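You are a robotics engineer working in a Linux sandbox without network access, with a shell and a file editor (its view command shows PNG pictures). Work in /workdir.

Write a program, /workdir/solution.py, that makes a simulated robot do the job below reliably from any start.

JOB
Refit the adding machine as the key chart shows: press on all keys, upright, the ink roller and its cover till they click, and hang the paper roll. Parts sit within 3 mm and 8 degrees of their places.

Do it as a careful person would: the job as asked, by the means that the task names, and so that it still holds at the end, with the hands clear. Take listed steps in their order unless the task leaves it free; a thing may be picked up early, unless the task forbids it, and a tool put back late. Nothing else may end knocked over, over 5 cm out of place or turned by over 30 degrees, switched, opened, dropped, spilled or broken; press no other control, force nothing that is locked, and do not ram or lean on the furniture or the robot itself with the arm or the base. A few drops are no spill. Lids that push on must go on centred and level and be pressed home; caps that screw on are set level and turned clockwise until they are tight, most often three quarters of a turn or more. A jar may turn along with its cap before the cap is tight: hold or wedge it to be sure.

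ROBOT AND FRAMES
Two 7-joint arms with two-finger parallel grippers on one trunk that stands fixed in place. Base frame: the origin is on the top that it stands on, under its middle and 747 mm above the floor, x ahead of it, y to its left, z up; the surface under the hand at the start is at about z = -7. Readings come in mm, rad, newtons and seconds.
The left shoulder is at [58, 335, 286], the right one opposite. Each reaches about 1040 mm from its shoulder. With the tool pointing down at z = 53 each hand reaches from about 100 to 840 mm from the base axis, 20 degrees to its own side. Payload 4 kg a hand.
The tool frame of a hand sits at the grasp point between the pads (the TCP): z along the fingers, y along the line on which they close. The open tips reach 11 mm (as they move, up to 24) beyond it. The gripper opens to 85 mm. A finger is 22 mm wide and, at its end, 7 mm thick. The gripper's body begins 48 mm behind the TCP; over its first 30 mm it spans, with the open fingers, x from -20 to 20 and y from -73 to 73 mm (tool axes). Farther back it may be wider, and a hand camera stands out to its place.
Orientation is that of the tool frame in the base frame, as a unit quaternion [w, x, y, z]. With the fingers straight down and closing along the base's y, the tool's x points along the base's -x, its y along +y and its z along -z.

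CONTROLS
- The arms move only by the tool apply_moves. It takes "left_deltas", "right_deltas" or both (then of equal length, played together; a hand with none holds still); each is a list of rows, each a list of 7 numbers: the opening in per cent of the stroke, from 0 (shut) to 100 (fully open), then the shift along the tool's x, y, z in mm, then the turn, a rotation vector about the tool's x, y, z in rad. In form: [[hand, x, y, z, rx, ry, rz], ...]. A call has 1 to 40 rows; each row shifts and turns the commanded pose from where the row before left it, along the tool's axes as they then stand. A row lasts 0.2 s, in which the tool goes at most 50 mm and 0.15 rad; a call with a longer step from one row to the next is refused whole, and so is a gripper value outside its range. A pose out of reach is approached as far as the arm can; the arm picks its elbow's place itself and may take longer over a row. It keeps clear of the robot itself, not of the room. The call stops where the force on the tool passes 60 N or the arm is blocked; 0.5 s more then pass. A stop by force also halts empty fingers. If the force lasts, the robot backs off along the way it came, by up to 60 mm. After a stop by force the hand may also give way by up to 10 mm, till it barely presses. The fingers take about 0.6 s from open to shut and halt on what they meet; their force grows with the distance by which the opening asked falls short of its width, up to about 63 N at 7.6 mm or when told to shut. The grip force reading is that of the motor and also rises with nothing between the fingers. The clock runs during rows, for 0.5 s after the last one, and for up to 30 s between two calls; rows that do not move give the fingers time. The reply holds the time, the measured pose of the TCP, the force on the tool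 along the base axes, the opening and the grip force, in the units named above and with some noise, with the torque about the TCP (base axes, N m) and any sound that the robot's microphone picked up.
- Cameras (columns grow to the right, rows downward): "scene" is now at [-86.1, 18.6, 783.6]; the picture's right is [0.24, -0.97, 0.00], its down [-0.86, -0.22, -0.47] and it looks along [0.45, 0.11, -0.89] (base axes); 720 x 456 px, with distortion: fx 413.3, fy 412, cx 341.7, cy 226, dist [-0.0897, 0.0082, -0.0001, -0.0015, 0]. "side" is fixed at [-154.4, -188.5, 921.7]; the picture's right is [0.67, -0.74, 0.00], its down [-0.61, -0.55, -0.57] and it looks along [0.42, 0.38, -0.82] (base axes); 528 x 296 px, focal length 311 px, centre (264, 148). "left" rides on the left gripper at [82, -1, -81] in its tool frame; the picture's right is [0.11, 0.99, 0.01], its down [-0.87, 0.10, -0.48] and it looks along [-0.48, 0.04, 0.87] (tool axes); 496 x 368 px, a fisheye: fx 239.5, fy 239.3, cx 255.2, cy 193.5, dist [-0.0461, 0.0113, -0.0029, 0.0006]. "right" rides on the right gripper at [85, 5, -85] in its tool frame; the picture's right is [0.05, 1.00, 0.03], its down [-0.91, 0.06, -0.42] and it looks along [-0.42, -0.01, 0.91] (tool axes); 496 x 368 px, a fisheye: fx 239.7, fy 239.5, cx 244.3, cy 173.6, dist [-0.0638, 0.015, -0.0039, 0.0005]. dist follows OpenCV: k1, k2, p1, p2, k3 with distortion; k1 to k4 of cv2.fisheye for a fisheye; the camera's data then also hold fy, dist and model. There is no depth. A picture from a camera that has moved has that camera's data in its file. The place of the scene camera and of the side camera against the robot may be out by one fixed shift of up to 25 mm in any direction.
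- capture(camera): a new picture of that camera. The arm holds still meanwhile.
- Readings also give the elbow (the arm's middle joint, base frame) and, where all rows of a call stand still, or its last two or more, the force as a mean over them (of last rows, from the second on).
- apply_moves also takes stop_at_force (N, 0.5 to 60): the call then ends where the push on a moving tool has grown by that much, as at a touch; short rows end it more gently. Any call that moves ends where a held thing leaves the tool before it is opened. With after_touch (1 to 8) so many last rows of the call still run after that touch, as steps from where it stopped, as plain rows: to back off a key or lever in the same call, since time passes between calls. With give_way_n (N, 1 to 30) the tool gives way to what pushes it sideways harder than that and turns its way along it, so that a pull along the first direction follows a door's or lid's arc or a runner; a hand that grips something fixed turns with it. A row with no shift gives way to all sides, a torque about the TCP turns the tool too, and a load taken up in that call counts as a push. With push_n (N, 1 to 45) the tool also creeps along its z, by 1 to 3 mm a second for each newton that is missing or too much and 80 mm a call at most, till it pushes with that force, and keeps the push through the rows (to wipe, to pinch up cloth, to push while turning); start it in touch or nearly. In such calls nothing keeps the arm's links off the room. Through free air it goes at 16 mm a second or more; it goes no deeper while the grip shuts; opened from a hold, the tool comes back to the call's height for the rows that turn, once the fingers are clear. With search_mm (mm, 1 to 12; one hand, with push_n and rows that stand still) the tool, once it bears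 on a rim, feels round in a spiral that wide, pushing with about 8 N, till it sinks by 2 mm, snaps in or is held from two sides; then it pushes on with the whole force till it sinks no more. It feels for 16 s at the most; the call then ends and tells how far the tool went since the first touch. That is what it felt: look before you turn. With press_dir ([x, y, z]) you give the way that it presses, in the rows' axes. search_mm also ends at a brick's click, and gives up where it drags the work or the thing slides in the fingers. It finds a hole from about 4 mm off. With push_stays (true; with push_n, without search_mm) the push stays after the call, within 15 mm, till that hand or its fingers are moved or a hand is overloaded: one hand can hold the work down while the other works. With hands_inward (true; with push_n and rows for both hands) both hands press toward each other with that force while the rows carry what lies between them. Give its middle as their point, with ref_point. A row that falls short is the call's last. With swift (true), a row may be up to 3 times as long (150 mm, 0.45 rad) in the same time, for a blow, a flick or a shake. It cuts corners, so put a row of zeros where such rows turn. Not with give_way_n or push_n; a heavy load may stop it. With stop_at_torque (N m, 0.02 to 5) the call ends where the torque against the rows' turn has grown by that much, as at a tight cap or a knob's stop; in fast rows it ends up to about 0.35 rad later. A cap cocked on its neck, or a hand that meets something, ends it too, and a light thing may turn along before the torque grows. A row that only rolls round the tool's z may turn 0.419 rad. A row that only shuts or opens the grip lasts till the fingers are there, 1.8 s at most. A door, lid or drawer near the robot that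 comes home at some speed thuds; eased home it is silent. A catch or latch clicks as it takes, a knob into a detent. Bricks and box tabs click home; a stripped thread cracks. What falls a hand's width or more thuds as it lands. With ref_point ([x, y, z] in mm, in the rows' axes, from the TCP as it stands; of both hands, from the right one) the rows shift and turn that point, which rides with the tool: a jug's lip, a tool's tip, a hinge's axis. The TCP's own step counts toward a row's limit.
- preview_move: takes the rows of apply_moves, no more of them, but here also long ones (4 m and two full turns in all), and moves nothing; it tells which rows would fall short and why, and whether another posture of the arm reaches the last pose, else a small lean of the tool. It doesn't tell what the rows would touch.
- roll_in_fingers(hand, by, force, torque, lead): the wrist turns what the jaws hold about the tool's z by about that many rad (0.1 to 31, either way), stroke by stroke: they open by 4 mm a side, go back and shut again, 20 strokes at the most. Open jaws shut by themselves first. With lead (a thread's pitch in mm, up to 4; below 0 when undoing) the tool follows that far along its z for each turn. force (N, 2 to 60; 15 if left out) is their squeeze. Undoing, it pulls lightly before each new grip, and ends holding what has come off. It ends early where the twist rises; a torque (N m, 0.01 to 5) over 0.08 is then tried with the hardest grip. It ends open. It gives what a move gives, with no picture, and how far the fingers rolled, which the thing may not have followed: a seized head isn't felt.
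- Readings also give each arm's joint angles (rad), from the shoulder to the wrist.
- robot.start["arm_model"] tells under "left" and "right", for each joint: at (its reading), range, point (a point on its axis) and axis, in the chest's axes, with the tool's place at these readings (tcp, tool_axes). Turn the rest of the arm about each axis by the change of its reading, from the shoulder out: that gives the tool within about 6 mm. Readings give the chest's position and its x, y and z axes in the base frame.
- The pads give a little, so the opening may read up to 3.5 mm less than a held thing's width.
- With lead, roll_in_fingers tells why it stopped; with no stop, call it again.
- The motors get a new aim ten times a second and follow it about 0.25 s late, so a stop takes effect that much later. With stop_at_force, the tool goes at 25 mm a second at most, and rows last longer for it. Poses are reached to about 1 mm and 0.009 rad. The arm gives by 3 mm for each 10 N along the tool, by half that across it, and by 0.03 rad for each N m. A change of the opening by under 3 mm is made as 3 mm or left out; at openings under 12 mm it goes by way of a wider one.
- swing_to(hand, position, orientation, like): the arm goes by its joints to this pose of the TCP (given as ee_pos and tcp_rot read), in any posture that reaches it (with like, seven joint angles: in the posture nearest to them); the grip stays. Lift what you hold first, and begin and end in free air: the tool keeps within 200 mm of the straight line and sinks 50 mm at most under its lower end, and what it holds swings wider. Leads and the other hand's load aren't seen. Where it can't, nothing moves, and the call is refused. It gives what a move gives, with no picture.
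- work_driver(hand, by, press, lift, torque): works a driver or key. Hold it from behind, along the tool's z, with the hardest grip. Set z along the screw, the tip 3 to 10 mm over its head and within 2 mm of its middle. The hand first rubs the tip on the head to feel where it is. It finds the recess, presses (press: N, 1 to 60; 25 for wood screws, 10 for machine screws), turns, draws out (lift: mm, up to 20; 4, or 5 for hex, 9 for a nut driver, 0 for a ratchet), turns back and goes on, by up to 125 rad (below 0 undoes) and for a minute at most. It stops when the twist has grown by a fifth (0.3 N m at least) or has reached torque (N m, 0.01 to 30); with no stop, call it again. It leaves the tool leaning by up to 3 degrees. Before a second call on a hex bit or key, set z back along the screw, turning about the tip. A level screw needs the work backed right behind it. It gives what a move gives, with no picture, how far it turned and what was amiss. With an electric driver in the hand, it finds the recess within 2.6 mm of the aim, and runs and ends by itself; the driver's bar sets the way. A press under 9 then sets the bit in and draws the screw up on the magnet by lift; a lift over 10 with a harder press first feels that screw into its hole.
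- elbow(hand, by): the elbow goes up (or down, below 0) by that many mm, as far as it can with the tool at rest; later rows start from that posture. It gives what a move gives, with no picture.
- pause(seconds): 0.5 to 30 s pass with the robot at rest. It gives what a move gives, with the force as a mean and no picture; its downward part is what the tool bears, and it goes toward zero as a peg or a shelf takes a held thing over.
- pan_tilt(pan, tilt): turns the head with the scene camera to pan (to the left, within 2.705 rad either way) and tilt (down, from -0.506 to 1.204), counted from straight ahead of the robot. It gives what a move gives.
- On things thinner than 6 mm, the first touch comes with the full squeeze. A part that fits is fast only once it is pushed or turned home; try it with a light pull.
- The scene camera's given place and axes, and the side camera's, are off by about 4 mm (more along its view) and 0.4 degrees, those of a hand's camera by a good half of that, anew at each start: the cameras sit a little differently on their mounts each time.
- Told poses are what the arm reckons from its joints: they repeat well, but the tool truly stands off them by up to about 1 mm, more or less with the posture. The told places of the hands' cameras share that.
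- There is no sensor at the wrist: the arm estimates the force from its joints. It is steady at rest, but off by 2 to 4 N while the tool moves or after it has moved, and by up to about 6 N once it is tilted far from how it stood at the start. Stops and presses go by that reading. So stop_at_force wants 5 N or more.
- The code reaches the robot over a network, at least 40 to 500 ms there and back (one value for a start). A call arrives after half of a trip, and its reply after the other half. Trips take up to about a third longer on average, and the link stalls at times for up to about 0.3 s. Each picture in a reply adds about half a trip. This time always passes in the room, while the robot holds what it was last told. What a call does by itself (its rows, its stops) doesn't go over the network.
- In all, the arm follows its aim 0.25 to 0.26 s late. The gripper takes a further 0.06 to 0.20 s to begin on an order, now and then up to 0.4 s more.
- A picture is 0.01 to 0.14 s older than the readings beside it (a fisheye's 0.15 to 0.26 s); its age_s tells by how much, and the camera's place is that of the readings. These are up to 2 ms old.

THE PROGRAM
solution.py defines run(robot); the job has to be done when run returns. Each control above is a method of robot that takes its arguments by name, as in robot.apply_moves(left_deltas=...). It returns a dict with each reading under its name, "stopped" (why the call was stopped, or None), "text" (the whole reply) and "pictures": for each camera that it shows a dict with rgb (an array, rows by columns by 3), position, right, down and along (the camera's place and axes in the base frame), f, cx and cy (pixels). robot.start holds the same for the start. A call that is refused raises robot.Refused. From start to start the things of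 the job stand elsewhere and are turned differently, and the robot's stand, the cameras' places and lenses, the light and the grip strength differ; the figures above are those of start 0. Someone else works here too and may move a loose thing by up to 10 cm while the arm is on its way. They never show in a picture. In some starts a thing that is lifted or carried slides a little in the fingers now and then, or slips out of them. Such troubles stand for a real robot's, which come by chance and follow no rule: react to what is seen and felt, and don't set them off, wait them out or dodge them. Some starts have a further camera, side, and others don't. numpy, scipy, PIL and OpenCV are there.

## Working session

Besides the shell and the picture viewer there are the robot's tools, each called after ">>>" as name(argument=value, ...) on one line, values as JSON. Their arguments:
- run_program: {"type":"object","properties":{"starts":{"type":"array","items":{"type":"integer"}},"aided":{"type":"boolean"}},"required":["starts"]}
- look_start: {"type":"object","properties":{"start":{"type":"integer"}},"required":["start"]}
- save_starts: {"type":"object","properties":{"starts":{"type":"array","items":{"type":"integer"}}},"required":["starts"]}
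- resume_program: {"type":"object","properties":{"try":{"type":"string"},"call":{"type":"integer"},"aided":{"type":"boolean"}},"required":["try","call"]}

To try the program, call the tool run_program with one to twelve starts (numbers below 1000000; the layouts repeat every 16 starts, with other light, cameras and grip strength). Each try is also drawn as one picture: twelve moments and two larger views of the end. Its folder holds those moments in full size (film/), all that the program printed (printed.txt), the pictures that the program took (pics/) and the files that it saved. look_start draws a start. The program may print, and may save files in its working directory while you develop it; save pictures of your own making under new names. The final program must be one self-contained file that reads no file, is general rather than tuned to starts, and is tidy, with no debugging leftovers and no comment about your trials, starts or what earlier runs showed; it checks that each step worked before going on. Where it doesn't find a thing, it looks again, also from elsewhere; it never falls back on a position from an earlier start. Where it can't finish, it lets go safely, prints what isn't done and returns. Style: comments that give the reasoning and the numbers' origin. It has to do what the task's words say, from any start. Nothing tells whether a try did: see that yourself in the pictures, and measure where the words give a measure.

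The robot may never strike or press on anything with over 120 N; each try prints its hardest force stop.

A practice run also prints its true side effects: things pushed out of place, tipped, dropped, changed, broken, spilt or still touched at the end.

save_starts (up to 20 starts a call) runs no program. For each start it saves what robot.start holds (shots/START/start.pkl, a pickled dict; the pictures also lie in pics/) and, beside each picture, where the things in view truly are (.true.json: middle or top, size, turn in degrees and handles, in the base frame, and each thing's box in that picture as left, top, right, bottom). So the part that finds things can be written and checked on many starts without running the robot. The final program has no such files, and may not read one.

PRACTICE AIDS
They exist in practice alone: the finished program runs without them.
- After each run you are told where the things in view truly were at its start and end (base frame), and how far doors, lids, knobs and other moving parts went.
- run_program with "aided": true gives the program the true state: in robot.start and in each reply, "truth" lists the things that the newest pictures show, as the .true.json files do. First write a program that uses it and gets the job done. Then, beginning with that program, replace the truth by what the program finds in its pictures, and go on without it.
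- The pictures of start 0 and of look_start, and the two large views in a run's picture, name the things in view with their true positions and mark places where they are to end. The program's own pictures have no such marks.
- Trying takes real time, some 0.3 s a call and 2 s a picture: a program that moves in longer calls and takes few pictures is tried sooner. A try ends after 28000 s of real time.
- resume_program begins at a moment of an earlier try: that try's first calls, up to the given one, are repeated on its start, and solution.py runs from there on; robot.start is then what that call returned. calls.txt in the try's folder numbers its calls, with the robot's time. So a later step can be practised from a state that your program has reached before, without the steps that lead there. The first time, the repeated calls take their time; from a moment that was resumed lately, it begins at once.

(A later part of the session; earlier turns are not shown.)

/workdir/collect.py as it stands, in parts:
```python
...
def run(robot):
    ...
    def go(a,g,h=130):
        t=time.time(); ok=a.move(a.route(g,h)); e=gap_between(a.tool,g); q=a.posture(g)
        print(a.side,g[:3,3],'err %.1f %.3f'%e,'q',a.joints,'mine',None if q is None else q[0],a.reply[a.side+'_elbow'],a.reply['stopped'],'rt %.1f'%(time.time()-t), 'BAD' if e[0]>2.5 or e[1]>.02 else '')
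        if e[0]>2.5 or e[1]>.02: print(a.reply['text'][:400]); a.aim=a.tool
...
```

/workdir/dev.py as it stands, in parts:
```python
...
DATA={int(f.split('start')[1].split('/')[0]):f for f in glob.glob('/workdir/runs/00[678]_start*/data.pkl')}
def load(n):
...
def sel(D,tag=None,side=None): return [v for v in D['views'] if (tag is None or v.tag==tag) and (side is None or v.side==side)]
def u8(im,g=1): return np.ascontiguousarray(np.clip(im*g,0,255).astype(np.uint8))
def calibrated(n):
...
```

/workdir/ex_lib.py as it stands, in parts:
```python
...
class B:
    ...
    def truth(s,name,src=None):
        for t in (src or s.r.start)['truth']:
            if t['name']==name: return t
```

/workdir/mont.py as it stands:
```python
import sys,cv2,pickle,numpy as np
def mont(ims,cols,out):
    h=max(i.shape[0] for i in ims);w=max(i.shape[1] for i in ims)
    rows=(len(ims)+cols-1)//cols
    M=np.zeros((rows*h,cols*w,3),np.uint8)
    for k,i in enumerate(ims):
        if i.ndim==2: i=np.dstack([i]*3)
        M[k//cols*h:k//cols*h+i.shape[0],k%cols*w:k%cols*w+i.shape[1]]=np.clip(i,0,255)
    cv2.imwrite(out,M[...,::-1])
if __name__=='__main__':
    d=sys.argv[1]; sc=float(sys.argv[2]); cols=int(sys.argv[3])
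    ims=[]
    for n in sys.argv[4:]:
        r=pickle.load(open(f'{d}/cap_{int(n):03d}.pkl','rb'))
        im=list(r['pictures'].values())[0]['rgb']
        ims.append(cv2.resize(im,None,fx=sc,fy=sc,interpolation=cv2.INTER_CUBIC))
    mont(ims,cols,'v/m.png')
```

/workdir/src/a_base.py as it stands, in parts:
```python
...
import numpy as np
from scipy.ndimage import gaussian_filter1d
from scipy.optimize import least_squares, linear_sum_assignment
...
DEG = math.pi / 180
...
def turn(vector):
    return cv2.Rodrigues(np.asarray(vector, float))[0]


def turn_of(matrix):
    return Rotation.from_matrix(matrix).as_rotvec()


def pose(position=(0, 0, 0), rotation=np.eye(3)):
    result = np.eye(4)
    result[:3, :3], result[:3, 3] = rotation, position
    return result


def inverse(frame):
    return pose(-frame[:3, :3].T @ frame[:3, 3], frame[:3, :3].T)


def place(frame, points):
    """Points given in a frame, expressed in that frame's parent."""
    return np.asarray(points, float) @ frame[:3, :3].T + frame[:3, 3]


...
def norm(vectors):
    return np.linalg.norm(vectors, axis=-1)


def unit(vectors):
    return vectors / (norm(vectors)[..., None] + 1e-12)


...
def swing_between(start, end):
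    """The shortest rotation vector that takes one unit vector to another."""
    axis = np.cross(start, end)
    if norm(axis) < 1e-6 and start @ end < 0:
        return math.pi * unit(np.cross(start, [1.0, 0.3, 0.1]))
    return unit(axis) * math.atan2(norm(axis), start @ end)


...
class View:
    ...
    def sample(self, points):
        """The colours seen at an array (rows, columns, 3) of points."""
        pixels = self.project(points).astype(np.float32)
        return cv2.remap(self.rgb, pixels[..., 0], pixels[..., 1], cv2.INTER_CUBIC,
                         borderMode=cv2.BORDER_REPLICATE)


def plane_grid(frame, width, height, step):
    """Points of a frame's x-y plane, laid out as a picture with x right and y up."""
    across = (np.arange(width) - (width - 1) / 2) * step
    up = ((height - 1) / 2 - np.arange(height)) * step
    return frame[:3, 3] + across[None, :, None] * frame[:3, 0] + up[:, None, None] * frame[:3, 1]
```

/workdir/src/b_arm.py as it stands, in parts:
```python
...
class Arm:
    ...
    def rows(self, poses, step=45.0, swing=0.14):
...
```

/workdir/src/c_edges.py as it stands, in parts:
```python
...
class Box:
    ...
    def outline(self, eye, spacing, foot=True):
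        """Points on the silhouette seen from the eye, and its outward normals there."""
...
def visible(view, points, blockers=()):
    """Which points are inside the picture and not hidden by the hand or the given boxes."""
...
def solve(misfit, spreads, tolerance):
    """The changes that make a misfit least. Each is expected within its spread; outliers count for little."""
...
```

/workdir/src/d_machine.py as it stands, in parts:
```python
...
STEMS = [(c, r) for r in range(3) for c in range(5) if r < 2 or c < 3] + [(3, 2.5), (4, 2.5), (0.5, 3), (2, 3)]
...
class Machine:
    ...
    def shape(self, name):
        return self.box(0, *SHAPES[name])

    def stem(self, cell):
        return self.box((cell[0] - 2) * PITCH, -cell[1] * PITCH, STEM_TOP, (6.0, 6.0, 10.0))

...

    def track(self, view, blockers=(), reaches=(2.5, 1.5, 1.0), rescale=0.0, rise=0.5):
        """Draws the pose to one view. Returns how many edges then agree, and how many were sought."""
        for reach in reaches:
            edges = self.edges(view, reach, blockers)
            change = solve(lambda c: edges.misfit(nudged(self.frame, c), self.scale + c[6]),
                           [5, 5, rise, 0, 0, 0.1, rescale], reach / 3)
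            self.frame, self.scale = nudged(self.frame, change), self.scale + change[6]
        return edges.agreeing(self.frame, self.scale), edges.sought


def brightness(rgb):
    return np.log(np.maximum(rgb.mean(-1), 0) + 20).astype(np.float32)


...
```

View /workdir/v/m.png

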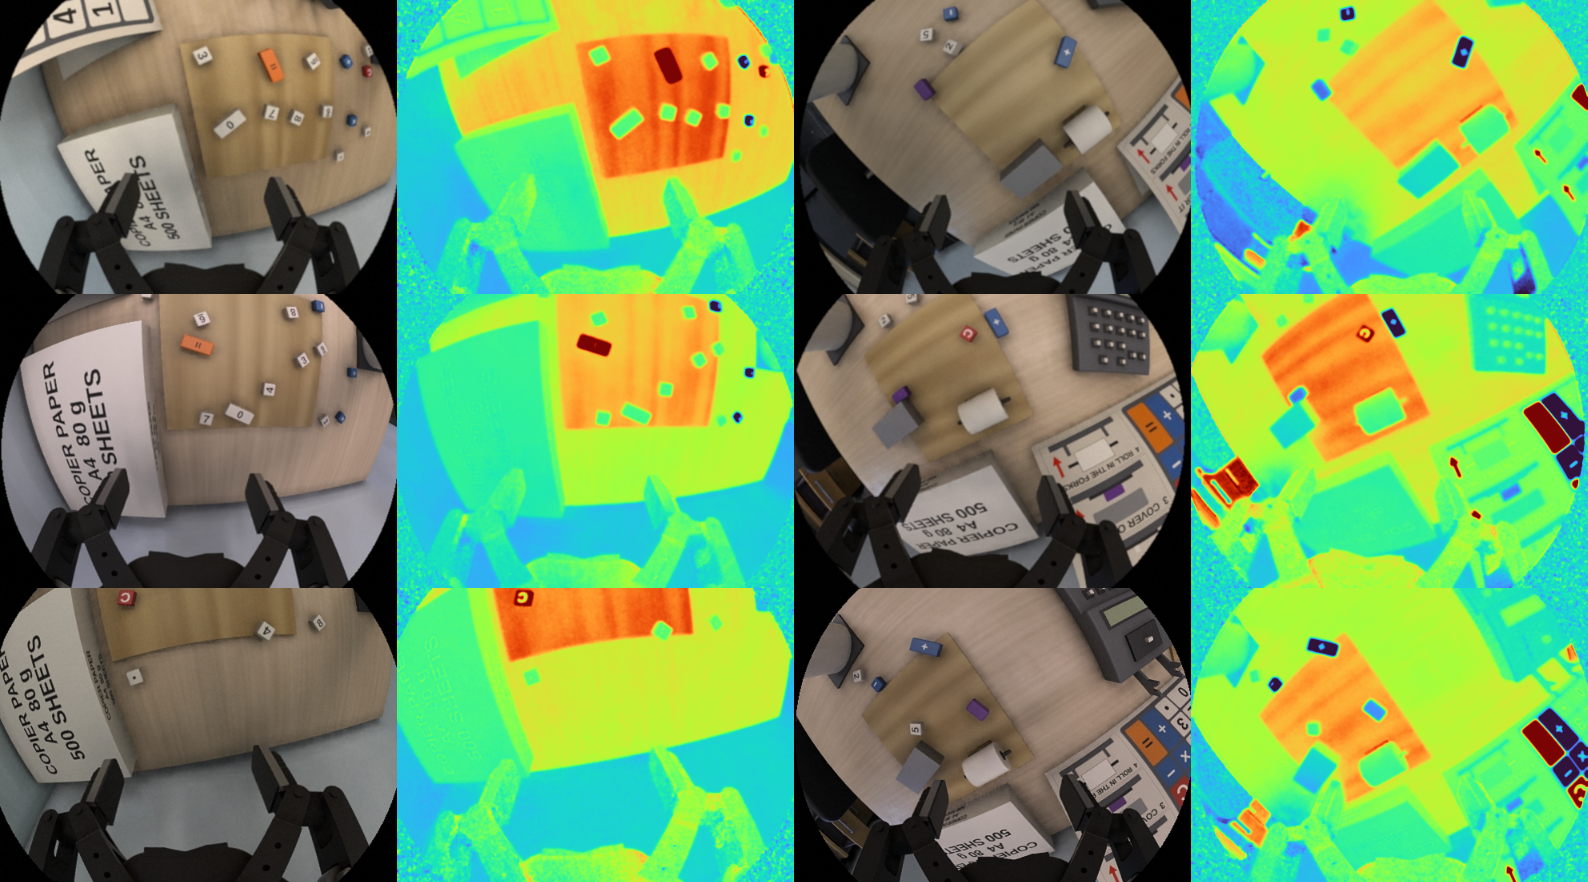

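```bash
cd /workdir
cat > src/e_fit.py <<'E'


# ----------------------------------------------------------------------------
# Loose parts are measured by painting their faces over the pictures
# ----------------------------------------------------------------------------
class Patch:
    """The pixels round a part, laid out in mm on the plane that faces the camera there."""

    def __init__(self, view, corners, margin, blockers=()):
        self.eye, self.middle = view.eye, corners.mean(0)
        self.range = norm(self.middle - self.eye)
        self.axes = turn(swing_between(Z, unit(self.eye - self.middle)))
        radius = norm(self.flat(corners)).max() + margin
        self.pixel = self.range / view.focal[0]
        self.step = max(self.pixel, radius / 50)
        side = 2 * int(radius / self.step) + 1
        grid = plane_grid(pose(self.middle, self.axes), side, side, self.step)
        self.picture = view.sample(grid)
        self.spots = self.flat(grid.reshape(-1, 3))
        near = (self.outside(corners) < margin).reshape(side, side)
        self.used = near & visible(view, grid, blockers)
        self.share = self.used.sum() / near.sum()
        self.spots, self.sights = self.flat(grid[self.used]), grid[self.used] - self.eye
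        # The background may change smoothly on the way round the part.
        angles = np.arctan2(self.spots[:, 1], self.spots[:, 0])[:, None] * [1, 2, 3]
        self.waves = np.column_stack([np.cos(angles), np.sin(angles)])
        self.soften(0)

    def soften(self, blur):
        picture = cv2.GaussianBlur(self.picture, (0, 0), blur / self.step) if blur else self.picture
        self.colours = picture[self.used]
        self.blur = math.hypot(blur, 0.9 * self.pixel)     # the lenses blur by about 0.9 px

    def flat(self, points):
        local = (points - self.eye) @ self.axes
        return local[..., :2] * (-self.range / local[..., 2:])

    def outside(self, corners):
        """How far each pixel lies outside the hull of some corners."""
        flat = self.flat(corners)
        hull = flat[cv2.convexHull(flat.astype(np.float32), returnPoints=False)[:, 0]]
        normals = unit(np.roll(hull, -1, 0) - hull)[:, ::-1] * [1, -1]
        return (normals @ self.spots.T - np.sum(hull * normals, 1)[:, None]).max(0)

    def cover(self, distances):
        """The blurred share of each pixel that lies inside an outline."""
        return 0.5 - 0.5 * np.tanh(0.85 * distances / self.blur)

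    def on_plane(self, frame):
        """Where each pixel's line of sight meets a frame's x-y plane, in that frame."""
        eye, sights = place(inverse(frame), self.eye), self.sights @ frame[:3, :3]
        return eye[:2] - sights[:, :2] * eye[2] / np.minimum(sights[:, 2:], -1e-3)

    def layers(self, part, frame, swell):
        """The shares of background, contact shadow, silhouette and single faces in each pixel."""
        outside, faces = part.paint(self, frame, swell)
        around = 1 - self.cover(outside)
        shadow = around * np.exp(-np.maximum(outside, 0) / 2.5)
        return np.column_stack([around, shadow, around[:, None] * self.waves, 1 - around, *faces])


def fit_part(part, patches, start, spreads, blurs=(1.5, 0.7, 0)):
    """Moves a part from a start pose till its painted faces explain the patches best.

    Each layer's colour is solved for anew, so light and colour cast do not matter. spreads tells how far the
    pose may shift and turn in its own axes. Returns the pose and what is left unexplained, as a log spread.
    """
    spreads = np.array([*spreads, 0.2])     # the last lets the outline swell, as bright things do in a picture
    values = np.zeros(7)
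    free = np.flatnonzero(spreads)

    def posed(at):
        change = at * spreads
        return start @ pose(change[:3], turn(change[3:6])), change[6]

    for blur in blurs:
        weights = [np.ones((len(patch.spots), 1)) for patch in patches]
        for patch in patches:
            patch.soften(blur)
        for _ in range(6):
            curvature, pull, unexplained = np.eye(len(free)), -values[free], 0.0
            for index, patch in enumerate(patches):
                layers, weight = patch.layers(part, *posed(values)), weights[index]
                explain = np.linalg.solve((layers * weight).T @ layers + 0.01 * np.eye(layers.shape[1]),
                                          (layers * weight).T)
                paints = explain @ patch.colours
                rest = patch.colours - layers @ paints
                # Whitening lets the colour ratios, which shade does not touch, count for more than brightness.
                noise = np.linalg.cholesky((rest * weight).T @ rest / weight.sum() + 0.5 * np.eye(3))
                whiten = np.linalg.inv(noise).T
                rest = rest @ whiten
                slopes = []
                for step in 1e-3 * np.eye(7)[free]:
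                    slope = (patch.layers(part, *posed(values + step)) - layers) @ paints @ whiten / 1e-3
                    slopes.append(((slope - layers @ (explain @ slope)) * np.sqrt(weight)).ravel())
                slopes = np.array(slopes)
                alike = 30 * (patch.blur / patch.step) ** 2     # so many neighbouring pixels share one error
                curvature += slopes @ slopes.T / alike
                pull += slopes @ (rest * np.sqrt(weight)).ravel() / alike
                weights[index] = 1 / (1 + np.sum(rest ** 2, 1, keepdims=True) / 8)
                unexplained += np.log(np.diag(noise)).mean() / len(patches)
            values[free] += np.linalg.solve(curvature, pull)
    return posed(values)[0], unexplained


class Block:
    """A key, the ink roller or the cover. Its frame lies in the middle of its top face."""

    def __init__(self, name, size, radius, glyph=None):
        self.name, self.size, self.radius, self.glyph = name, np.asarray(size, float), radius, glyph
        self.signs = np.array(list(itertools.product((-1, 1), repeat=3)))

    def box(self, frame):
        return Box(frame @ pose(-Z * self.size[2] / 2), self.size, self.radius)

    def corners(self, frame, inset=0.0):
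        return place(frame, self.signs * (self.size / 2 - inset) - Z * self.size[2] / 2)

    def paint(self, patch, frame, swell):
        outside = patch.outside(self.corners(frame, self.radius)) - self.radius - swell
        # One face's shade gives way to the next half way round the rounded edge.
        corners = self.corners(frame, 0.3 * self.radius)
        eye = place(inverse(frame), patch.eye)
        top = patch.cover(patch.outside(corners[self.signs[:, 2] > 0]) - swell)
        flank = patch.cover(patch.outside(corners[self.signs[:, 0] * eye[0] >= 0]) - swell)
        faces = [top, flank * (1 - top)]
        if self.glyph is not None:
            faces.append(self.glyph.ink(patch.on_plane(frame), patch.blur))
        return outside, faces
E
cat > t12.py <<'E'
# learn mean glyphs: fit with the glyph taken from the first view itself
from dev import *
class Own:
    def __init__(s,im): s.im=im; s.c={}
    def ink(s,xy,blur):
        b=max(.1,math.sqrt(max(blur**2-.25,0)))
        if b not in s.c: s.c[b]=cv2.GaussianBlur(s.im,(0,0),b/.2)
        from scipy.ndimage import map_coordinates
        return map_coordinates(s.c[b],[50-xy[:,1]/.2/s.s,50+xy[:,0]/.2/s.s],order=1)
G={}
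for it in range(2):
  tops={};errs=[]
  for n in sorted(DATA):
    D=calibrated(n); s=D['s']
    for name in D['truth']:
        vs=sel(D,name)
        if 'keycap' not in name or len(vs)<2: continue
        t=vs[0].truth.get(name) or D['truth'][name]
        if t['foot_top_z'][1]-t['foot_top_z'][0]>17.5: continue
        size=np.array([19,44 if name[:4] in('plus','equa') else 19,15])*s
        f0=pose([*t['centre'][:2],t['foot_top_z'][1]],turn(Z*t['yaw']*DEG))
        g=G.get(name)
        if g: g.s=s
        b=Block(name,size,1.5,g); ps=[Patch(v,b.corners(f0),4) for v in vs]
        if min(p.share for p in ps)<.8: continue
        if g is None:
            for p in ps:
                k=np.abs(p.on_plane(f0)).max(1)>7*s; u=p.used.copy(); u[p.used]=k; p.used=u; p.spots,p.sights,p.waves=p.spots[k],p.sights[k],p.waves[k]
        t0=time.time(); f,c=fit_part(b,ps,f0,[3,3,3,0,0,.2],(0,0)); dt=time.time()-t0
        e=[*(f[:3,3]-f0[:3,3]),turn_of(f[:3,:3]@f0[:3,:3].T)[2]/DEG]
        if max(np.abs(e))>3: print(n,name,np.array(e)); continue
        errs.append(e)
        im=vs[0].sample(plane_grid(f,101,101,.2*s)).mean(-1); ring=np.median(im[12:89,12:16]); im=im-ring
        if name[:3] not in('plu','min','tim','div','cle'): im=-im
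        tops.setdefault(name,[]).append(im/np.percentile(im[15:86,15:86],99))
  print(len(errs),np.mean(errs,0),np.std(errs,0),dt)
  m=np.zeros((101,101),np.float32); m[11:90,11:90]=1
  G={k:Own(np.mean(v,0)*m) for k,v in tops.items()}
pickle.dump(tops,open('tops.pkl','wb'))
ims=[]
for k,v in tops.items():
    im=np.dstack([cv2.resize(u8(230-200*np.mean(v,0)),None,fx=2,fy=2)]*3); im[101,::4]=im[::4,101]=(255,0,0); ims.append(im)
mont(ims,7,'v/m.png')
E
python t12.py
```

```text
110 [ 0.13  0.05 -0.45 -0.06] [0.63 0.49 0.69 0.36] 0.04619646072387695
110 [ 0.14  0.12 -0.15 -0.06] [0.64 0.49 0.65 0.36] 0.07154583930969238
```

View /workdir/v/m.png

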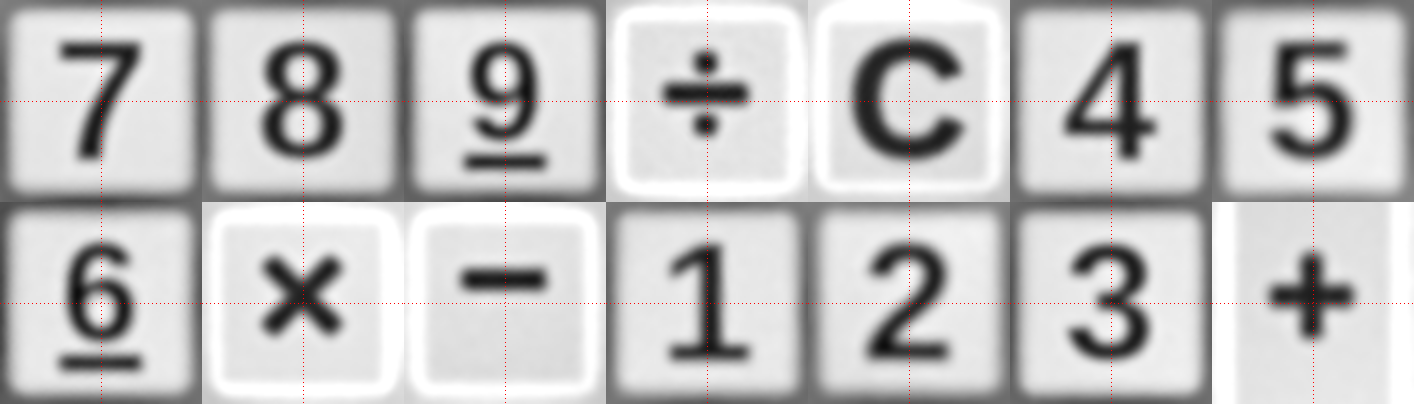

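```bash
cd /workdir && cat > t13.py <<'E'
from dev import *
D=load(2); v=sel(D,'scene')[0]
a=cv2.resize(u8(v.rgb[5:185,265:505],1.2),None,fx=3.5,fy=3.5,interpolation=cv2.INTER_CUBIC)
D=calibrated(0); v=sel(D,'scene')[0]
b=cv2.resize(u8(v.rgb[5:185,222:452],1.2),None,fx=3.5,fy=3.5,interpolation=cv2.INTER_CUBIC)
mont([a,b],2,'v/m.png')
E
python t13.py
```

```text
(no output)
```

View /workdir/v/m.png

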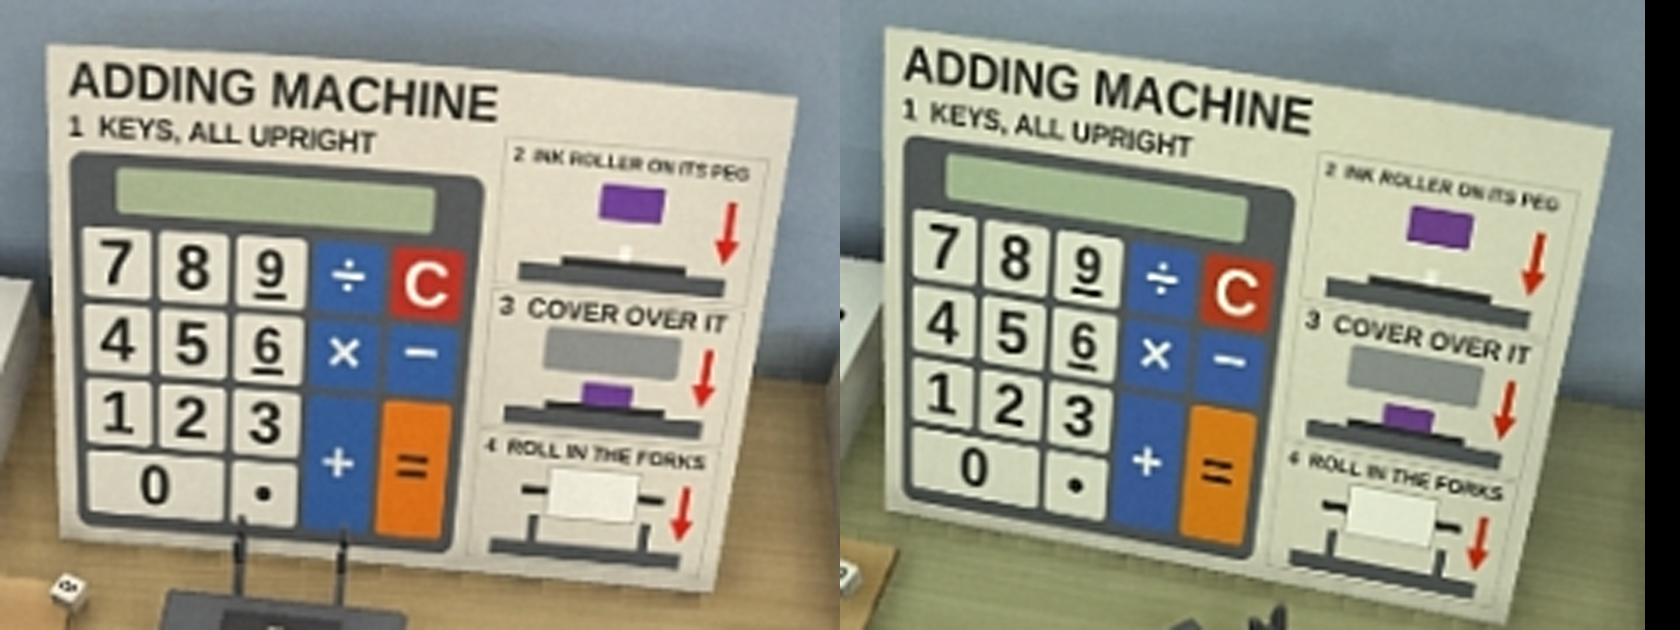

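```bash
cd /workdir && cat > t14.py <<'E'
from dev import *
tops=pickle.load(open('tops.pkl','rb'))
names=dict(one='1',two='2',three='3',four='4',five='5',six='6',seven='7',eight='8',nine='9',divide='divide',times='times',minus='minus',plus='plus',clear='clear')
# strokes: 4 numbers = line, 6 numbers = arc
G={'1':[(-3,2.9,.2,4.7),(.2,4.7,.2,-4.7),(-3,-4.7,3,-4.7)],
'2':[(0,2.3,2.6,2.4,-25,170),(2.3,1.2,-2.8,-4),(-2.8,-4.6,3,-4.6)],
'3':[(0,2.5,2.5,2.2,-90,160),(0,-2.2,2.8,2.5,-160,90)],
'4':[(1.7,4.8,1.7,-4.8),(1.2,4.6,-3.3,-2.2),(-3.3,-2.4,3.4,-2.4)],
'5':[(2.4,4.7,-2.2,4.7),(-2.2,4.7,-2.4,.3),(.1,-1.9,2.8,2.9,-160,130)],
'6':[(.1,-.7,2.2,2.2,0,360),(.2,1.0,2.5,3.9,50,220),(-3,-5.6,3,-5.6)],
'7':[(-2.8,4.7,2.8,4.7),(2.8,4.2,0,-.5),(0,-.5,-1,-4.7)],
'8':[(0,2.6,2.5,2.2,0,360),(0,-2.3,2.8,2.5,0,360)],
'9':[(-.1,2.6,2.2,2.2,0,360),(-.2,.9,2.5,3.9,-130,40),(-3,-5.6,3,-5.6)],
'divide':[(-3,.8,3,.8),(0,3.4,0,3.9),(0,-1.9,0,-2.4)],
'times':[(-2.7,3.4,2.7,-2),(2.7,3.4,-2.7,-2)],
'minus':[(-3,2.2,3,2.2)],
'plus':[(-3,.7,3,.7),(0,3.8,0,-2.4)],
'clear':[(.3,0,4.3,4.7,35,325)]}
gx,gy=np.meshgrid((np.arange(101)-50)*.2,(50-np.arange(101))*.2)
def pts(s):
    t=np.linspace(0,1,60)
    if len(s)==4: return s[0]+t*(s[2]-s[0]),s[1]+t*(s[3]-s[1])
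    a=(s[4]+t*(s[5]-s[4]))*DEG; return s[0]+s[2]*np.cos(a),s[1]+s[3]*np.sin(a)
def draw(S,pen,blur):
    x,y=np.hstack([pts(s) for s in S]); d=np.min((np.abs((gx[12:89,12:89,None]-x)/pen[0])**2+np.abs((gy[12:89,12:89,None]-y)/pen[1])**2),-1)**.5
    return cv2.GaussianBlur(np.clip((1-d)*5+.5,0,1),(0,0),blur/.2)
def res(a,b):
    a=a-a.mean();b=b-b.mean(); return (a/np.linalg.norm(a)-b/np.linalg.norm(b)).ravel()
ims=[];pen=(1.08,.87)
for k,v in tops.items():
    n=names[k.split()[0]]; T=np.mean(v,0)[12:89,12:89]; S=G[n]; L=np.cumsum([len(s) for s in S])[:-1]; x0=np.concatenate(S).astype(float)
    sc=np.concatenate([[1]*4+([0,0] if s[4:]==(0,360) else [20,20])[:len(s)-4] for s in S])
    r=least_squares(lambda d:np.r_[res(draw(np.split(x0+d*sc,L),pen,.52),T),.02*d],np.full(len(x0),.01),diff_step=None,max_nfev=12)
    x=x0+r.x*sc; x=np.where(sc==1,np.round(x,1),np.round(x/5)*5); S=np.split(x,L)
    print(repr(n)+':','['+', '.join('('+', '.join('%g'%(a+0) for a in s)+')' for s in S)+'],','# %.3f'%(1-.5*np.sum(res(draw(S,pen,.52),T)**2)))
    ims.append(cv2.resize(u8(230-200*draw(S,pen,.52)),None,fx=1.5,fy=1.5))
mont(ims,7,'v/m.png')
E
python t14.py
```

```text
'7': [(-3.1, 5, 3, 4.9), (2.5, 3.5, 0.2, -0.4), (-0.3, -1.5, -1.2, -5.2)], # 0.987
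'8': [(-0.1, 2.8, 2.7, 2.5, 0, 360), (0, -2.4, 3, 2.7, 0, 360)], # 0.979
'9': [(-0.2, 2.7, 2.4, 2.4, 0, 360), (-0.3, -0.1, 2.7, 3.2, -130, 30), (-3.3, -6.1, 3.3, -6.1)], # 0.971
'divide': [(-3.4, 0.7, 3.2, 0.7), (-0.1, 3.6, -0.1, 4.1), (-0.1, -2.2, -0.1, -2.6)], # 0.996
'clear': [(0.2, 0.2, 4.6, 5.1, 35, 325)], # 0.986
'4': [(1.9, 5.1, 1.8, -5.2), (0.9, 5, -3.3, -0.9), (-3.8, -2.6, 3.6, -2.7)], # 0.978
'5': [(2.3, 5.1, -2.2, 5.1), (-2.6, 5, -2.9, 0.3), (-0.3, -2, 3.2, 3, -150, 135)], # 0.992
'6': [(0, -0.7, 2.4, 2.4, 0, 360), (0.1, 2, 2.6, 3.3, 50, 210), (-3.3, -6, 3.2, -6)], # 0.977
'times': [(-2.9, 3.6, 2.8, -2.2), (2.8, 3.6, -3, -2.2)], # 0.996
'minus': [(-3.4, 2.3, 3.2, 2.3)], # 0.993
'1': [(-2.6, 3.8, 0.1, 5.1), (0.4, 5.1, 0.4, -4.6), (-2.7, -4.9, 3.2, -5)], # 0.992
'2': [(-0.1, 2.9, 2.8, 2.3, -20, 165), (2.2, 1.1, -2.7, -3.4), (-3.3, -4.8, 3, -4.9)], # 0.995
'3': [(-0.2, 2.9, 2.8, 2.2, -55, 165), (-0.2, -2.4, 3, 2.5, -165, 95)], # 0.985
'plus': [(-3.5, 0.7, 3.2, 0.7), (-0.1, 4.1, -0.1, -2.7)], # 0.993
```

View /workdir/v/m.png

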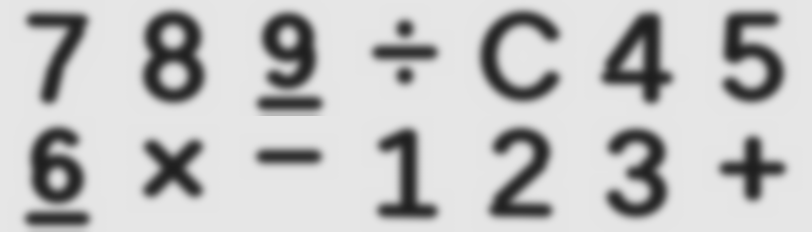

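```bash
cd /workdir && cat >> src/e_fit.py <<'E'


class Roll:
    """The paper roll. Its frame lies in its middle, with x along the axle."""
    name, glyph = "paper roll", None

    def __init__(self, scale):
        self.size = scale * np.array([55.0, 48.0, 48.0])
        self.axle = scale * np.array([86.0, 6.0])

    def box(self, frame):
        return Box(frame, self.size)

    @staticmethod
    def rings(frame, places, diameter):
        angles = np.arange(24) * math.pi / 12
        ring = np.column_stack([0 * angles, np.cos(angles), np.sin(angles)]) * diameter / 2
        return place(frame, np.vstack([ring + X * x for x in places]))

    def corners(self, frame):
        return np.vstack([self.rings(frame, (-size[0] / 2, size[0] / 2), size[1]) for size in (self.size, self.axle)])

    def paint(self, patch, frame, swell):
        def outside(places, diameter):
            return patch.outside(self.rings(frame, places, diameter)) - swell

        half, eye = self.size[0] / 2, place(inverse(frame), patch.eye)
        paper, faces = outside((-half, half), self.size[1]), []
        for end in (-1, 1):
            axle = patch.cover(outside((end * half, end * self.axle[0] / 2), self.axle[1]))
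            if end * eye[0] > 0:
                faces += [axle, (1 - axle) * patch.cover(outside([end * half], self.size[1]))]
            else:
                faces.append(axle * (1 - patch.cover(paper)))
        return paper, faces
E
cat > src/f_parts.py <<'E'


# ----------------------------------------------------------------------------
# The parts and their legends
# ----------------------------------------------------------------------------
# Pen strokes traced from close pictures of the caps, in mm from a cap's middle: lines (x, y, x, y) and
# arcs (x, y, radius x, radius y, from, to in degrees). The signs stand above the middle, and the
# 8 has the smaller loop on top, which tells which way up those keys go.
STROKES = {
    "0": [(0, 0, 2.9, 5.1, 0, 360)],
    "1": [(-2.6, 3.8, 0.1, 5.1), (0.4, 5.1, 0.4, -4.6), (-2.7, -4.9, 3.2, -4.9)],
    "2": [(-0.1, 2.9, 2.8, 2.3, -20, 165), (2.2, 1.1, -2.7, -3.4), (-3.3, -4.9, 3, -4.9)],
    "3": [(-0.2, 2.9, 2.8, 2.2, -55, 165), (-0.2, -2.4, 3, 2.5, -165, 95)],
    "4": [(1.9, 5.1, 1.9, -5.2), (0.9, 5, -3.3, -0.9), (-3.8, -2.6, 3.6, -2.6)],
    "5": [(2.3, 5.1, -2.2, 5.1), (-2.6, 5, -2.9, 0.3), (-0.3, -2, 3.2, 3, -150, 135)],
    "6": [(0, -0.7, 2.4, 2.4, 0, 360), (0.1, 2, 2.6, 3.3, 50, 210), (-3.3, -6, 3.3, -6)],
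    "7": [(-3.1, 5, 3, 5), (2.5, 3.5, 0.2, -0.4), (-0.3, -1.5, -1.2, -5.2)],
    "8": [(0, 2.8, 2.7, 2.5, 0, 360), (0, -2.4, 3, 2.7, 0, 360)],
    "9": [(-0.2, 2.7, 2.4, 2.4, 0, 360), (-0.3, -0.1, 2.7, 3.2, -130, 30), (-3.3, -6, 3.3, -6)],
    "point": [(0, 0, 0.6, 0.8, 0, 360)],
    "plus": [(-3.3, 0.7, 3.3, 0.7), (0, 4.1, 0, -2.7)],
    "minus": [(-3.3, 2.3, 3.3, 2.3)],
    "times": [(-2.9, 3.6, 2.9, -2.2), (2.9, 3.6, -2.9, -2.2)],
    "divide": [(-3.3, 0.7, 3.3, 0.7), (0, 3.6, 0, 4.1), (0, -2.2, 0, -2.7)],
    "equals": [(-3.3, 3.3, 3.3, 3.3), (-3.3, -1.1, 3.3, -1.1)],
    "clear": [(0.2, 0.2, 4.6, 5.1, 35, 325)],
}
CELLS_SPANNED = {"0": (2, 1), "plus": (1, 2), "equals": (1, 2)}
# Each paint's hues (see hues) less those of white, and how far they stray.
PAINTS = {"white": (0, 0, 0.12), "grey": (-0.15, -0.05, 0.12), "blue": (-1.1, -0.6, 0.6), "red": (1.3, 1.2, 0.5),
          "orange": (1.3, 0.65, 0.5), "purple": (-0.5, 0.45, 0.35)}
PAINT_OF = {"plus": "blue", "minus": "blue", "times": "blue", "divide": "blue", "clear": "red",
            "equals": "orange", "ink roller": "purple", "cover": "grey"}


class Glyph:
    """A legend, drawn at ten pixels a mm."""

    def __init__(self, name, scale):
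        self.scale, self.blurred = scale, {}
        self.sign = 1 if PAINT_OF.get(name) in ("blue", "red") else -1      # pale ink, or dark
        self.drawing = np.zeros((241, 241), np.float32)
        pen = (152, 122) if name in "689" else (166, 134)       # its half axes, in sixteenths of a pixel
        for x, y, a, b, *span in STROKES[name]:
            if span:
                angles = np.linspace(*span, 90) * DEG
                path = np.column_stack([x + a * np.cos(angles), y + b * np.sin(angles)])
            else:
                path = np.linspace((x, y), (a, b), 40)
            for spot in np.round(path * [160, -160] + 16 * 120).astype(int).tolist():
                cv2.ellipse(self.drawing, spot, pen, 0, 0, 360, 1.0, -1, shift=4)

    def ink(self, spots, blur):
        """How much ink lies at some spots of the cap, seen with a blur."""
        blur = round(blur, 1)
        if blur not in self.blurred:
            self.blurred[blur] = cv2.GaussianBlur(self.drawing, (0, 0), 10 * blur)
        x, y = np.moveaxis(10 * spots / self.scale, -1, 0)
        return map_coordinates(self.blurred[blur], [120 - y, 120 + x], order=1)


def catalogue(scale):
    """All parts by name. Their sizes at scale 1 are triangulated, like the machine's."""
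    parts = []
    for name in STROKES:
        size = 19.0 + PITCH * (np.array(CELLS_SPANNED.get(name, (1, 1))) - 1)
        parts.append(Block(name, scale * np.array([*size, 15.0]), 1.5, Glyph(name, scale)))
    parts += [Block("ink roller", scale * np.array([32.0, 18.0, 18.0]), 1.5),
              Block("cover", scale * np.array([85.0, 50.0, 30.0]), 0.5), Roll(scale)]
    return {part.name: part for part in parts}


def hues(rgb):
    """Warmth (red over blue) and redness (red over green) as logs. Shade leaves both unchanged."""
    logs = np.log(np.maximum(rgb, 0) + 4)
    return logs[..., :1] - logs[..., :0:-1]


def standardised(rows):
    return unit(rows - rows.mean(-1, keepdims=True))


def read_legend(view, frame, keys, reach, angles=np.arange(36) * 10 * DEG):
    """Matches the keys' legends within a reach of a frame's origin, in its x-y plane.

    Returns (correlation, key, pose) for each key and angle, the best first.
    """
    pixel = norm(frame[:3, 3] - view.eye) / view.focal[0] / norm(frame[:3, 0])
    step = 0.6 * keys[0].glyph.scale
    slack = round(reach / step)
    spots = plane_grid(np.eye(4), 29, 29, step)[..., :2]
    disc = norm(spots) < 13.8 * step      # stays on the cap however that is turned
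    picture = view.sample(plane_grid(frame, 29 + 2 * slack, 29 + 2 * slack, step)).mean(-1)
    windows = sliding_window_view(picture, disc.shape)[..., disc].reshape(-1, disc.sum())
    # Wood grain can look like a legend too, but only faintly so.
    contrast = windows.std(1) / (windows.mean(1) + 1)
    windows = standardised(windows) * np.minimum(1, contrast / 0.05)[:, None]
    shifts = plane_grid(np.eye(4), 2 * slack + 1, 2 * slack + 1, step).reshape(-1, 3)
    turned = np.array([spots[disc] @ turn(Z * angle)[:2, :2] for angle in angles])
    matches = []
    for key in keys:
        scores = key.glyph.sign * standardised(key.glyph.ink(turned, pixel)) @ windows.T
        matches += [(row.max(), key, frame @ pose(shifts[row.argmax()], turn(Z * angle)))
                    for row, angle in zip(scores, angles)]
    return sorted(matches, key=lambda match: -match[0])
E
python - <<'E'
s=open('/workdir/src/a_base.py').read()
s=s.replace('from scipy.ndimage import gaussian_filter1d','from numpy.lib.stride_tricks import sliding_window_view\nfrom scipy.ndimage import gaussian_filter1d, map_coordinates')
open('/workdir/src/a_base.py','w').write(s)
E
cat > t15.py <<'E'
from dev import *
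H={}; ims=[]
for n in sorted(DATA):
    D=calibrated(n); s=D['s']; W={}
    for side,k in D['machine'].items():
        p=np.array([k.stem(c).frame[:3,3]+Z*5 for c in STEMS]); W[side]=np.median(np.vstack([hues(v.sample(p[None])[0])[visible(v,p)] for v in sel(D,'machine',side)]),0)
    for name,t in D['truth'].items():
        for v in sel(D,name)[:1]:
            t=v.truth.get(name,t); f0=pose([*t['centre'][:2],t['foot_top_z'][1]],turn(Z*t['yaw']*DEG))
            c=np.median(hues(v.sample(place(f0,[[[x,y,0] for x in(-6.8,6.8) for y in range(-5,6)]]))[0]),0)-W[v.side]
            H.setdefault(PAINT_OF.get(name.split()[0],'roll' if 'roll' in name else 'white'),[]).append(c)
    v=sel(D,'survey','right')[1]
    im=u8(v.sample(plane_grid(pose([300,-230,D['z']+30],turn(-Z*math.pi/2)),280,280,1.4)),1.4); cv2.putText(im,str(n),(5,25),0,.8,(255,0,0),2); ims.append(im)
for k,c in H.items(): print(k,len(c),np.percentile(c,[0,5,50,95,100],axis=0).T.round(2).tolist())
mont(ims,5,'v/m.png')
E
python t15.py
```

```text
roll 10 [[-0.04, -0.04, -0.03, -0.02, -0.02], [-0.03, -0.02, -0.01, -0.0, -0.0]]
white 83 [[-0.11, -0.04, -0.01, -0.0, 0.02], [-0.1, -0.01, -0.0, 0.01, 0.01]]
blue 36 [[-0.93, -0.83, -0.69, -0.64, -0.6], [-0.44, -0.38, -0.28, -0.22, -0.21]]
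red 9 [[0.67, 0.68, 0.87, 0.93, 0.95], [0.72, 0.72, 0.81, 0.98, 1.04]]
```

View /workdir/v/m.png

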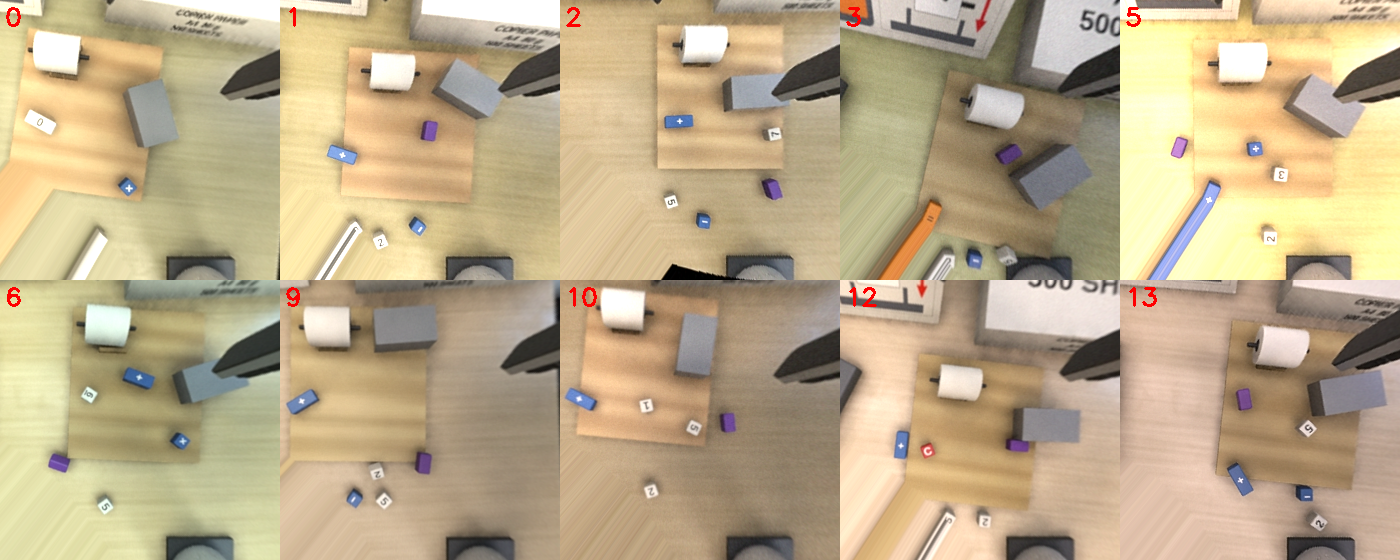

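```bash
cd /workdir && python - <<'E'
s=open('/workdir/src/f_parts.py').read()
a=s.index('PAINTS = '); b=s.index('PAINT_OF = ')
s=s[:a]+'''PAINTS = {"white": (0, 0, 0.1), "grey": (-0.17, -0.05, 0.11), "blue": (-0.7, -0.3, 0.36), "red": (0.85, 0.85, 0.4),
          "orange": (1.2, 0.6, 0.4), "purple": (-0.5, 0.35, 0.3)}
'''+s[b:]
s=s.replace('''PAINT_OF.get(name) in''','''PAINT_OF.get(name) in''')
s+='''

def paint_of(part):
    return PAINT_OF.get(part.name, "white")


class Sighting:
    """A place where a part seems to lie."""

    def __init__(self, score, part, frame):
        self.score, self.part, self.frame = score, part, frame

    @property
    def spot(self):
        return self.frame[:3, 3]


def footprints(mask, known, size, step):
    """Finds rectangles of a size in a mask. Returns (fit from 0 to 1, row, column, angle) for each."""
    side = 2 * int((norm(size) / 2 + 12) / step) + 1
    spots = plane_grid(np.eye(4), side, side, step)[..., :2]
    angles = np.arange(0, 180 if size[0] != size[1] else 90, 15) * DEG
    scores = []
    for angle in angles:
        outside = (np.abs(spots @ turn(Z * angle)[:2, :2]) - size / 2).max(-1)
        # The ring keeps 5 mm off, as a part's flanks show too.
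        inner, ring = (np.float32(zone / zone.sum()) for zone in (outside < -1, (outside > 5) & (outside < 11)))
        scores.append(cv2.filter2D(np.float32(mask), -1, inner)
                      - cv2.filter2D(np.float32(mask + 0.5 * ~known), -1, ring))
    best = cv2.GaussianBlur(np.max(scores, 0), (0, 0), 1)
    window = np.ones((2 * int(0.5 * size.min() / step) + 1,) * 2, np.uint8)
    peaks = np.argwhere((best == cv2.dilate(best, window)) & (best > 0.42))
    return [(best[r, c], r, c, angles[np.argmax([score[r, c] for score in scores])]) for r, c in peaks]


def spot_parts(view, parts, middle, radius, blockers=()):
    """Looks for parts by their paint, size and legend round a point of the surface that they lie on."""
    step, found = 1.5, []
    side = 2 * int((radius + 50) / step)

    def kind(part):
        return paint_of(part), *part.size

    for (paint, *size), group in itertools.groupby(sorted(parts, key=kind), kind):
        group = list(group)
        grid = plane_grid(pose(middle + Z * 0.7 * size[2]), side, side, step)
        tones = hues(cv2.GaussianBlur(view.sample(grid), (0, 0), 0.8)) - view.white
        known = visible(view, grid, blockers)
        mask = known & (norm(tones - PAINTS[paint][:2]) < PAINTS[paint][2])
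        if paint == "white":
            mask &= tones[..., 0] < view.wood
        for score, row, column, angle in footprints(mask, known, np.array(size[:2]), step):
            spot = grid[row, column]
            if norm((spot - middle)[:2]) > radius:
                continue
            rise = Z * size[2] * (-0.15 if isinstance(group[0], Roll) else 0.3)
            if group[0].glyph is None:
                found.append(Sighting(score, group[0], pose(spot + rise, turn(Z * angle))))
                continue
            angles = np.arange(36) * 10 * DEG
            if size[0] != size[1]:
                angles = angles[np.abs(np.sin(angles - angle)) < 0.5]
            score, key, frame = read_legend(view, pose(spot + rise), group, 6, angles)[0]
            if score > 0.6:
                found.append(Sighting(score, key, frame))
    return found
'''
open('/workdir/src/f_parts.py','w').write(s)
s=open('/workdir/src/d_machine.py').read()
s=s.replace('''    def track(self''','''    def tints(self, views):
        """The hues that a camera gives to the white stems, and the warmth above theirs from which a thing is wood."""
        stems = np.array([self.stem(cell).frame[:3, 3] + Z * 5 * self.scale for cell in STEMS])
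        desk = place(self.frame, self.scale * np.array([[x, y, 0] for x in (-105, 105) for y in range(-120, 130, 5)]))
        body = [self.shape("deck"), self.shape("hump")]
        white, wood = (np.vstack([hues(view.sample(points[None])[0])[visible(view, points, body)] for view in views])
                       for points in (stems, desk))
        white = np.median(white, 0)
        return white, np.clip((np.percentile(wood[:, 0], 30) - white[0]) / 2, 0.05, 0.12)

    def track(self''')
open('/workdir/src/d_machine.py','w').write(s)
s=open('/workdir/dev.py').read()
s=s.replace("    D['z']=","""    for side,k in D['machine'].items():
        t=k.tints(sel(D,'machine',side))
        for v in sel(D,None,side): v.white,v.wood=t
    D['z']=""")
open('/workdir/dev.py','w').write(s)
E
cat > t16.py <<'E'
from dev import *
ims=[];out={}
for n in sorted(DATA):
    D=calibrated(n); P=catalogue(D['s']); t0=time.time(); S=[]
    for v in sel(D,'survey'):
        k=D['machine'][v.side]
        f=spot_parts(v,P.values(),v.eye*[1,1,0]+Z*(D['z']+4),220,[k.box(0,17,50,(165,235,50))])
        for s in f: s.view=v
        S+=f
    best={}
    for s in sorted(S,key=lambda s:-s.score):
        L=best.setdefault(s.part.name,[])
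        if all(norm(s.spot-o.spot)>15 for o in L): L.append(s)
    print(n,'%.1fs'%(time.time()-t0),' '.join(k[:3]+':'+','.join('%d'%(100*s.score) for s in best.get(k,[])[:3]) for k in P))
    h=[]
    for k in ('equals','ink roller','cover'):
        if k in best:
            s=best[k][0]; h.append(np.median(hues(s.view.sample(plane_grid(s.frame@pose([0,12*(k=='equals'),0]),5,5,1))).reshape(-1,2),0)-s.view.white)
    print('      ',*h)
    out[n]={k:L[0].frame for k,L in best.items()}
pickle.dump(out,open('sight.pkl','wb'))
E
python t16.py
```

```text
0 15.6s 0:95,83,77 1:94 2:94 3:98 4:96 5:94,68 6:96,83,81 7:97 8:95 9:97,75 poi:95 plu:97,96,95 min:96,61 tim:98,97 div:97 equ:95 cle:96 ink:83 cov:98,46 pap:95,76,70
       [1.04 0.54] [-0.3   0.25] [-0.15 -0.06]
1 15.8s 0:94,71,69 1:94 2:93 3:93 4:94 5:93 6:80,74,74 7:94,61 8:93 9:93 poi:97 plu:96,94,92 min:97 tim:96 div:95 equ:92 cle:97 ink:86 cov:96 pap:97,59,54
       [1.27 0.49] [-0.42  0.3 ] [-0.1  -0.04]
2 6.2s 0:74 1: 2: 3: 4: 5:92 6: 7:95 8: 9: poi: plu:97,77 min:95 tim: div: equ: cle: ink:93 cov:96,44 pap:98,54,44
       [-0.44  0.26] [-0.13 -0.05]
3 15.6s 0:97,90,75 1:98 2:94 3:95 4:97 5: 6:95,74,73 7:97,61 8:96,74 9:97 poi:97 plu:98,97,85 min:97 tim:98 div:98 equ:93 cle:97 ink:89 cov:96,48 pap:94,55,55
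       [1.07 0.46] [-0.33  0.38] [-0.13 -0.04]
5 15.7s 0:97,87,78 1:96 2:93 3:91 4:97 5:96,65 6:93,83,76 7:96 8:94 9:96,73 poi:85 plu:96,95,87 min:98 tim:98 div:96 equ:95 cle:98 ink:70 cov:94,52,52 pap:98,79,57
       [1.32 0.48] [-0.27  0.29] [-0.1  -0.02]
6 15.6s 0:95,88,77 1:94 2:97 3:94 4:94 5:95 6:97,83,80 7:95 8:95 9:92,71 poi:98 plu:98,97,95 min:98 tim:98 div:97 equ:92 cle:93 ink:82 cov:97,56,53 pap:97,59,57
       [1.09 0.55] [-0.35  0.36] [-0.14 -0.05]
9 15.5s 0:98,89,78 1:91 2:91 3:96 4:95,61 5:96 6:97,83,81 7:97,76,63 8:96 9:95,82,72 poi:95 plu:98,97,97 min:98,75 tim:99 div:98 equ:97,65 cle:96 ink:86 cov:96,58,45 pap:96,75,66
       [1.28 0.61] [-0.37  0.34] [-0.11 -0.04]
10 15.0s 0:94,88,83 1:97 2:96 3:93 4:94 5:96 6:91,65,61 7:94,78 8:92 9:93,91,72 poi:97 plu:97,94,94 min:97,66 tim:97 div:94 equ:87 cle:96 ink:86 cov:94 pap:95,59,58
       [1.47 0.62] [-0.43  0.34] [-0.13 -0.06]
12 16.0s 0:95,85,82 1:96 2:96 3:94 4:96 5:95,69 6:95,82,81 7:94,69 8:95 9:94,70,63 poi: plu:98,96,93 min:98,69 tim:97,96 div:97 equ:94 cle:96 ink:93 cov:98,61,59 pap:94,62,61
       [1.23 0.56] [-0.4   0.32] [-0.12 -0.04]
13 14.6s 0:91,77,67 1: 2:87 3:92 4:93 5:89 6:87,68 7:94,66 8:92 9:70 poi:96 plu:95,78 min:93 tim: div:94 equ:92 cle:96 ink:81 cov:95,52,47 pap:96,57,54
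       [1.2  0.58] [-0.3   0.35] [-0.13 -0.04]
```

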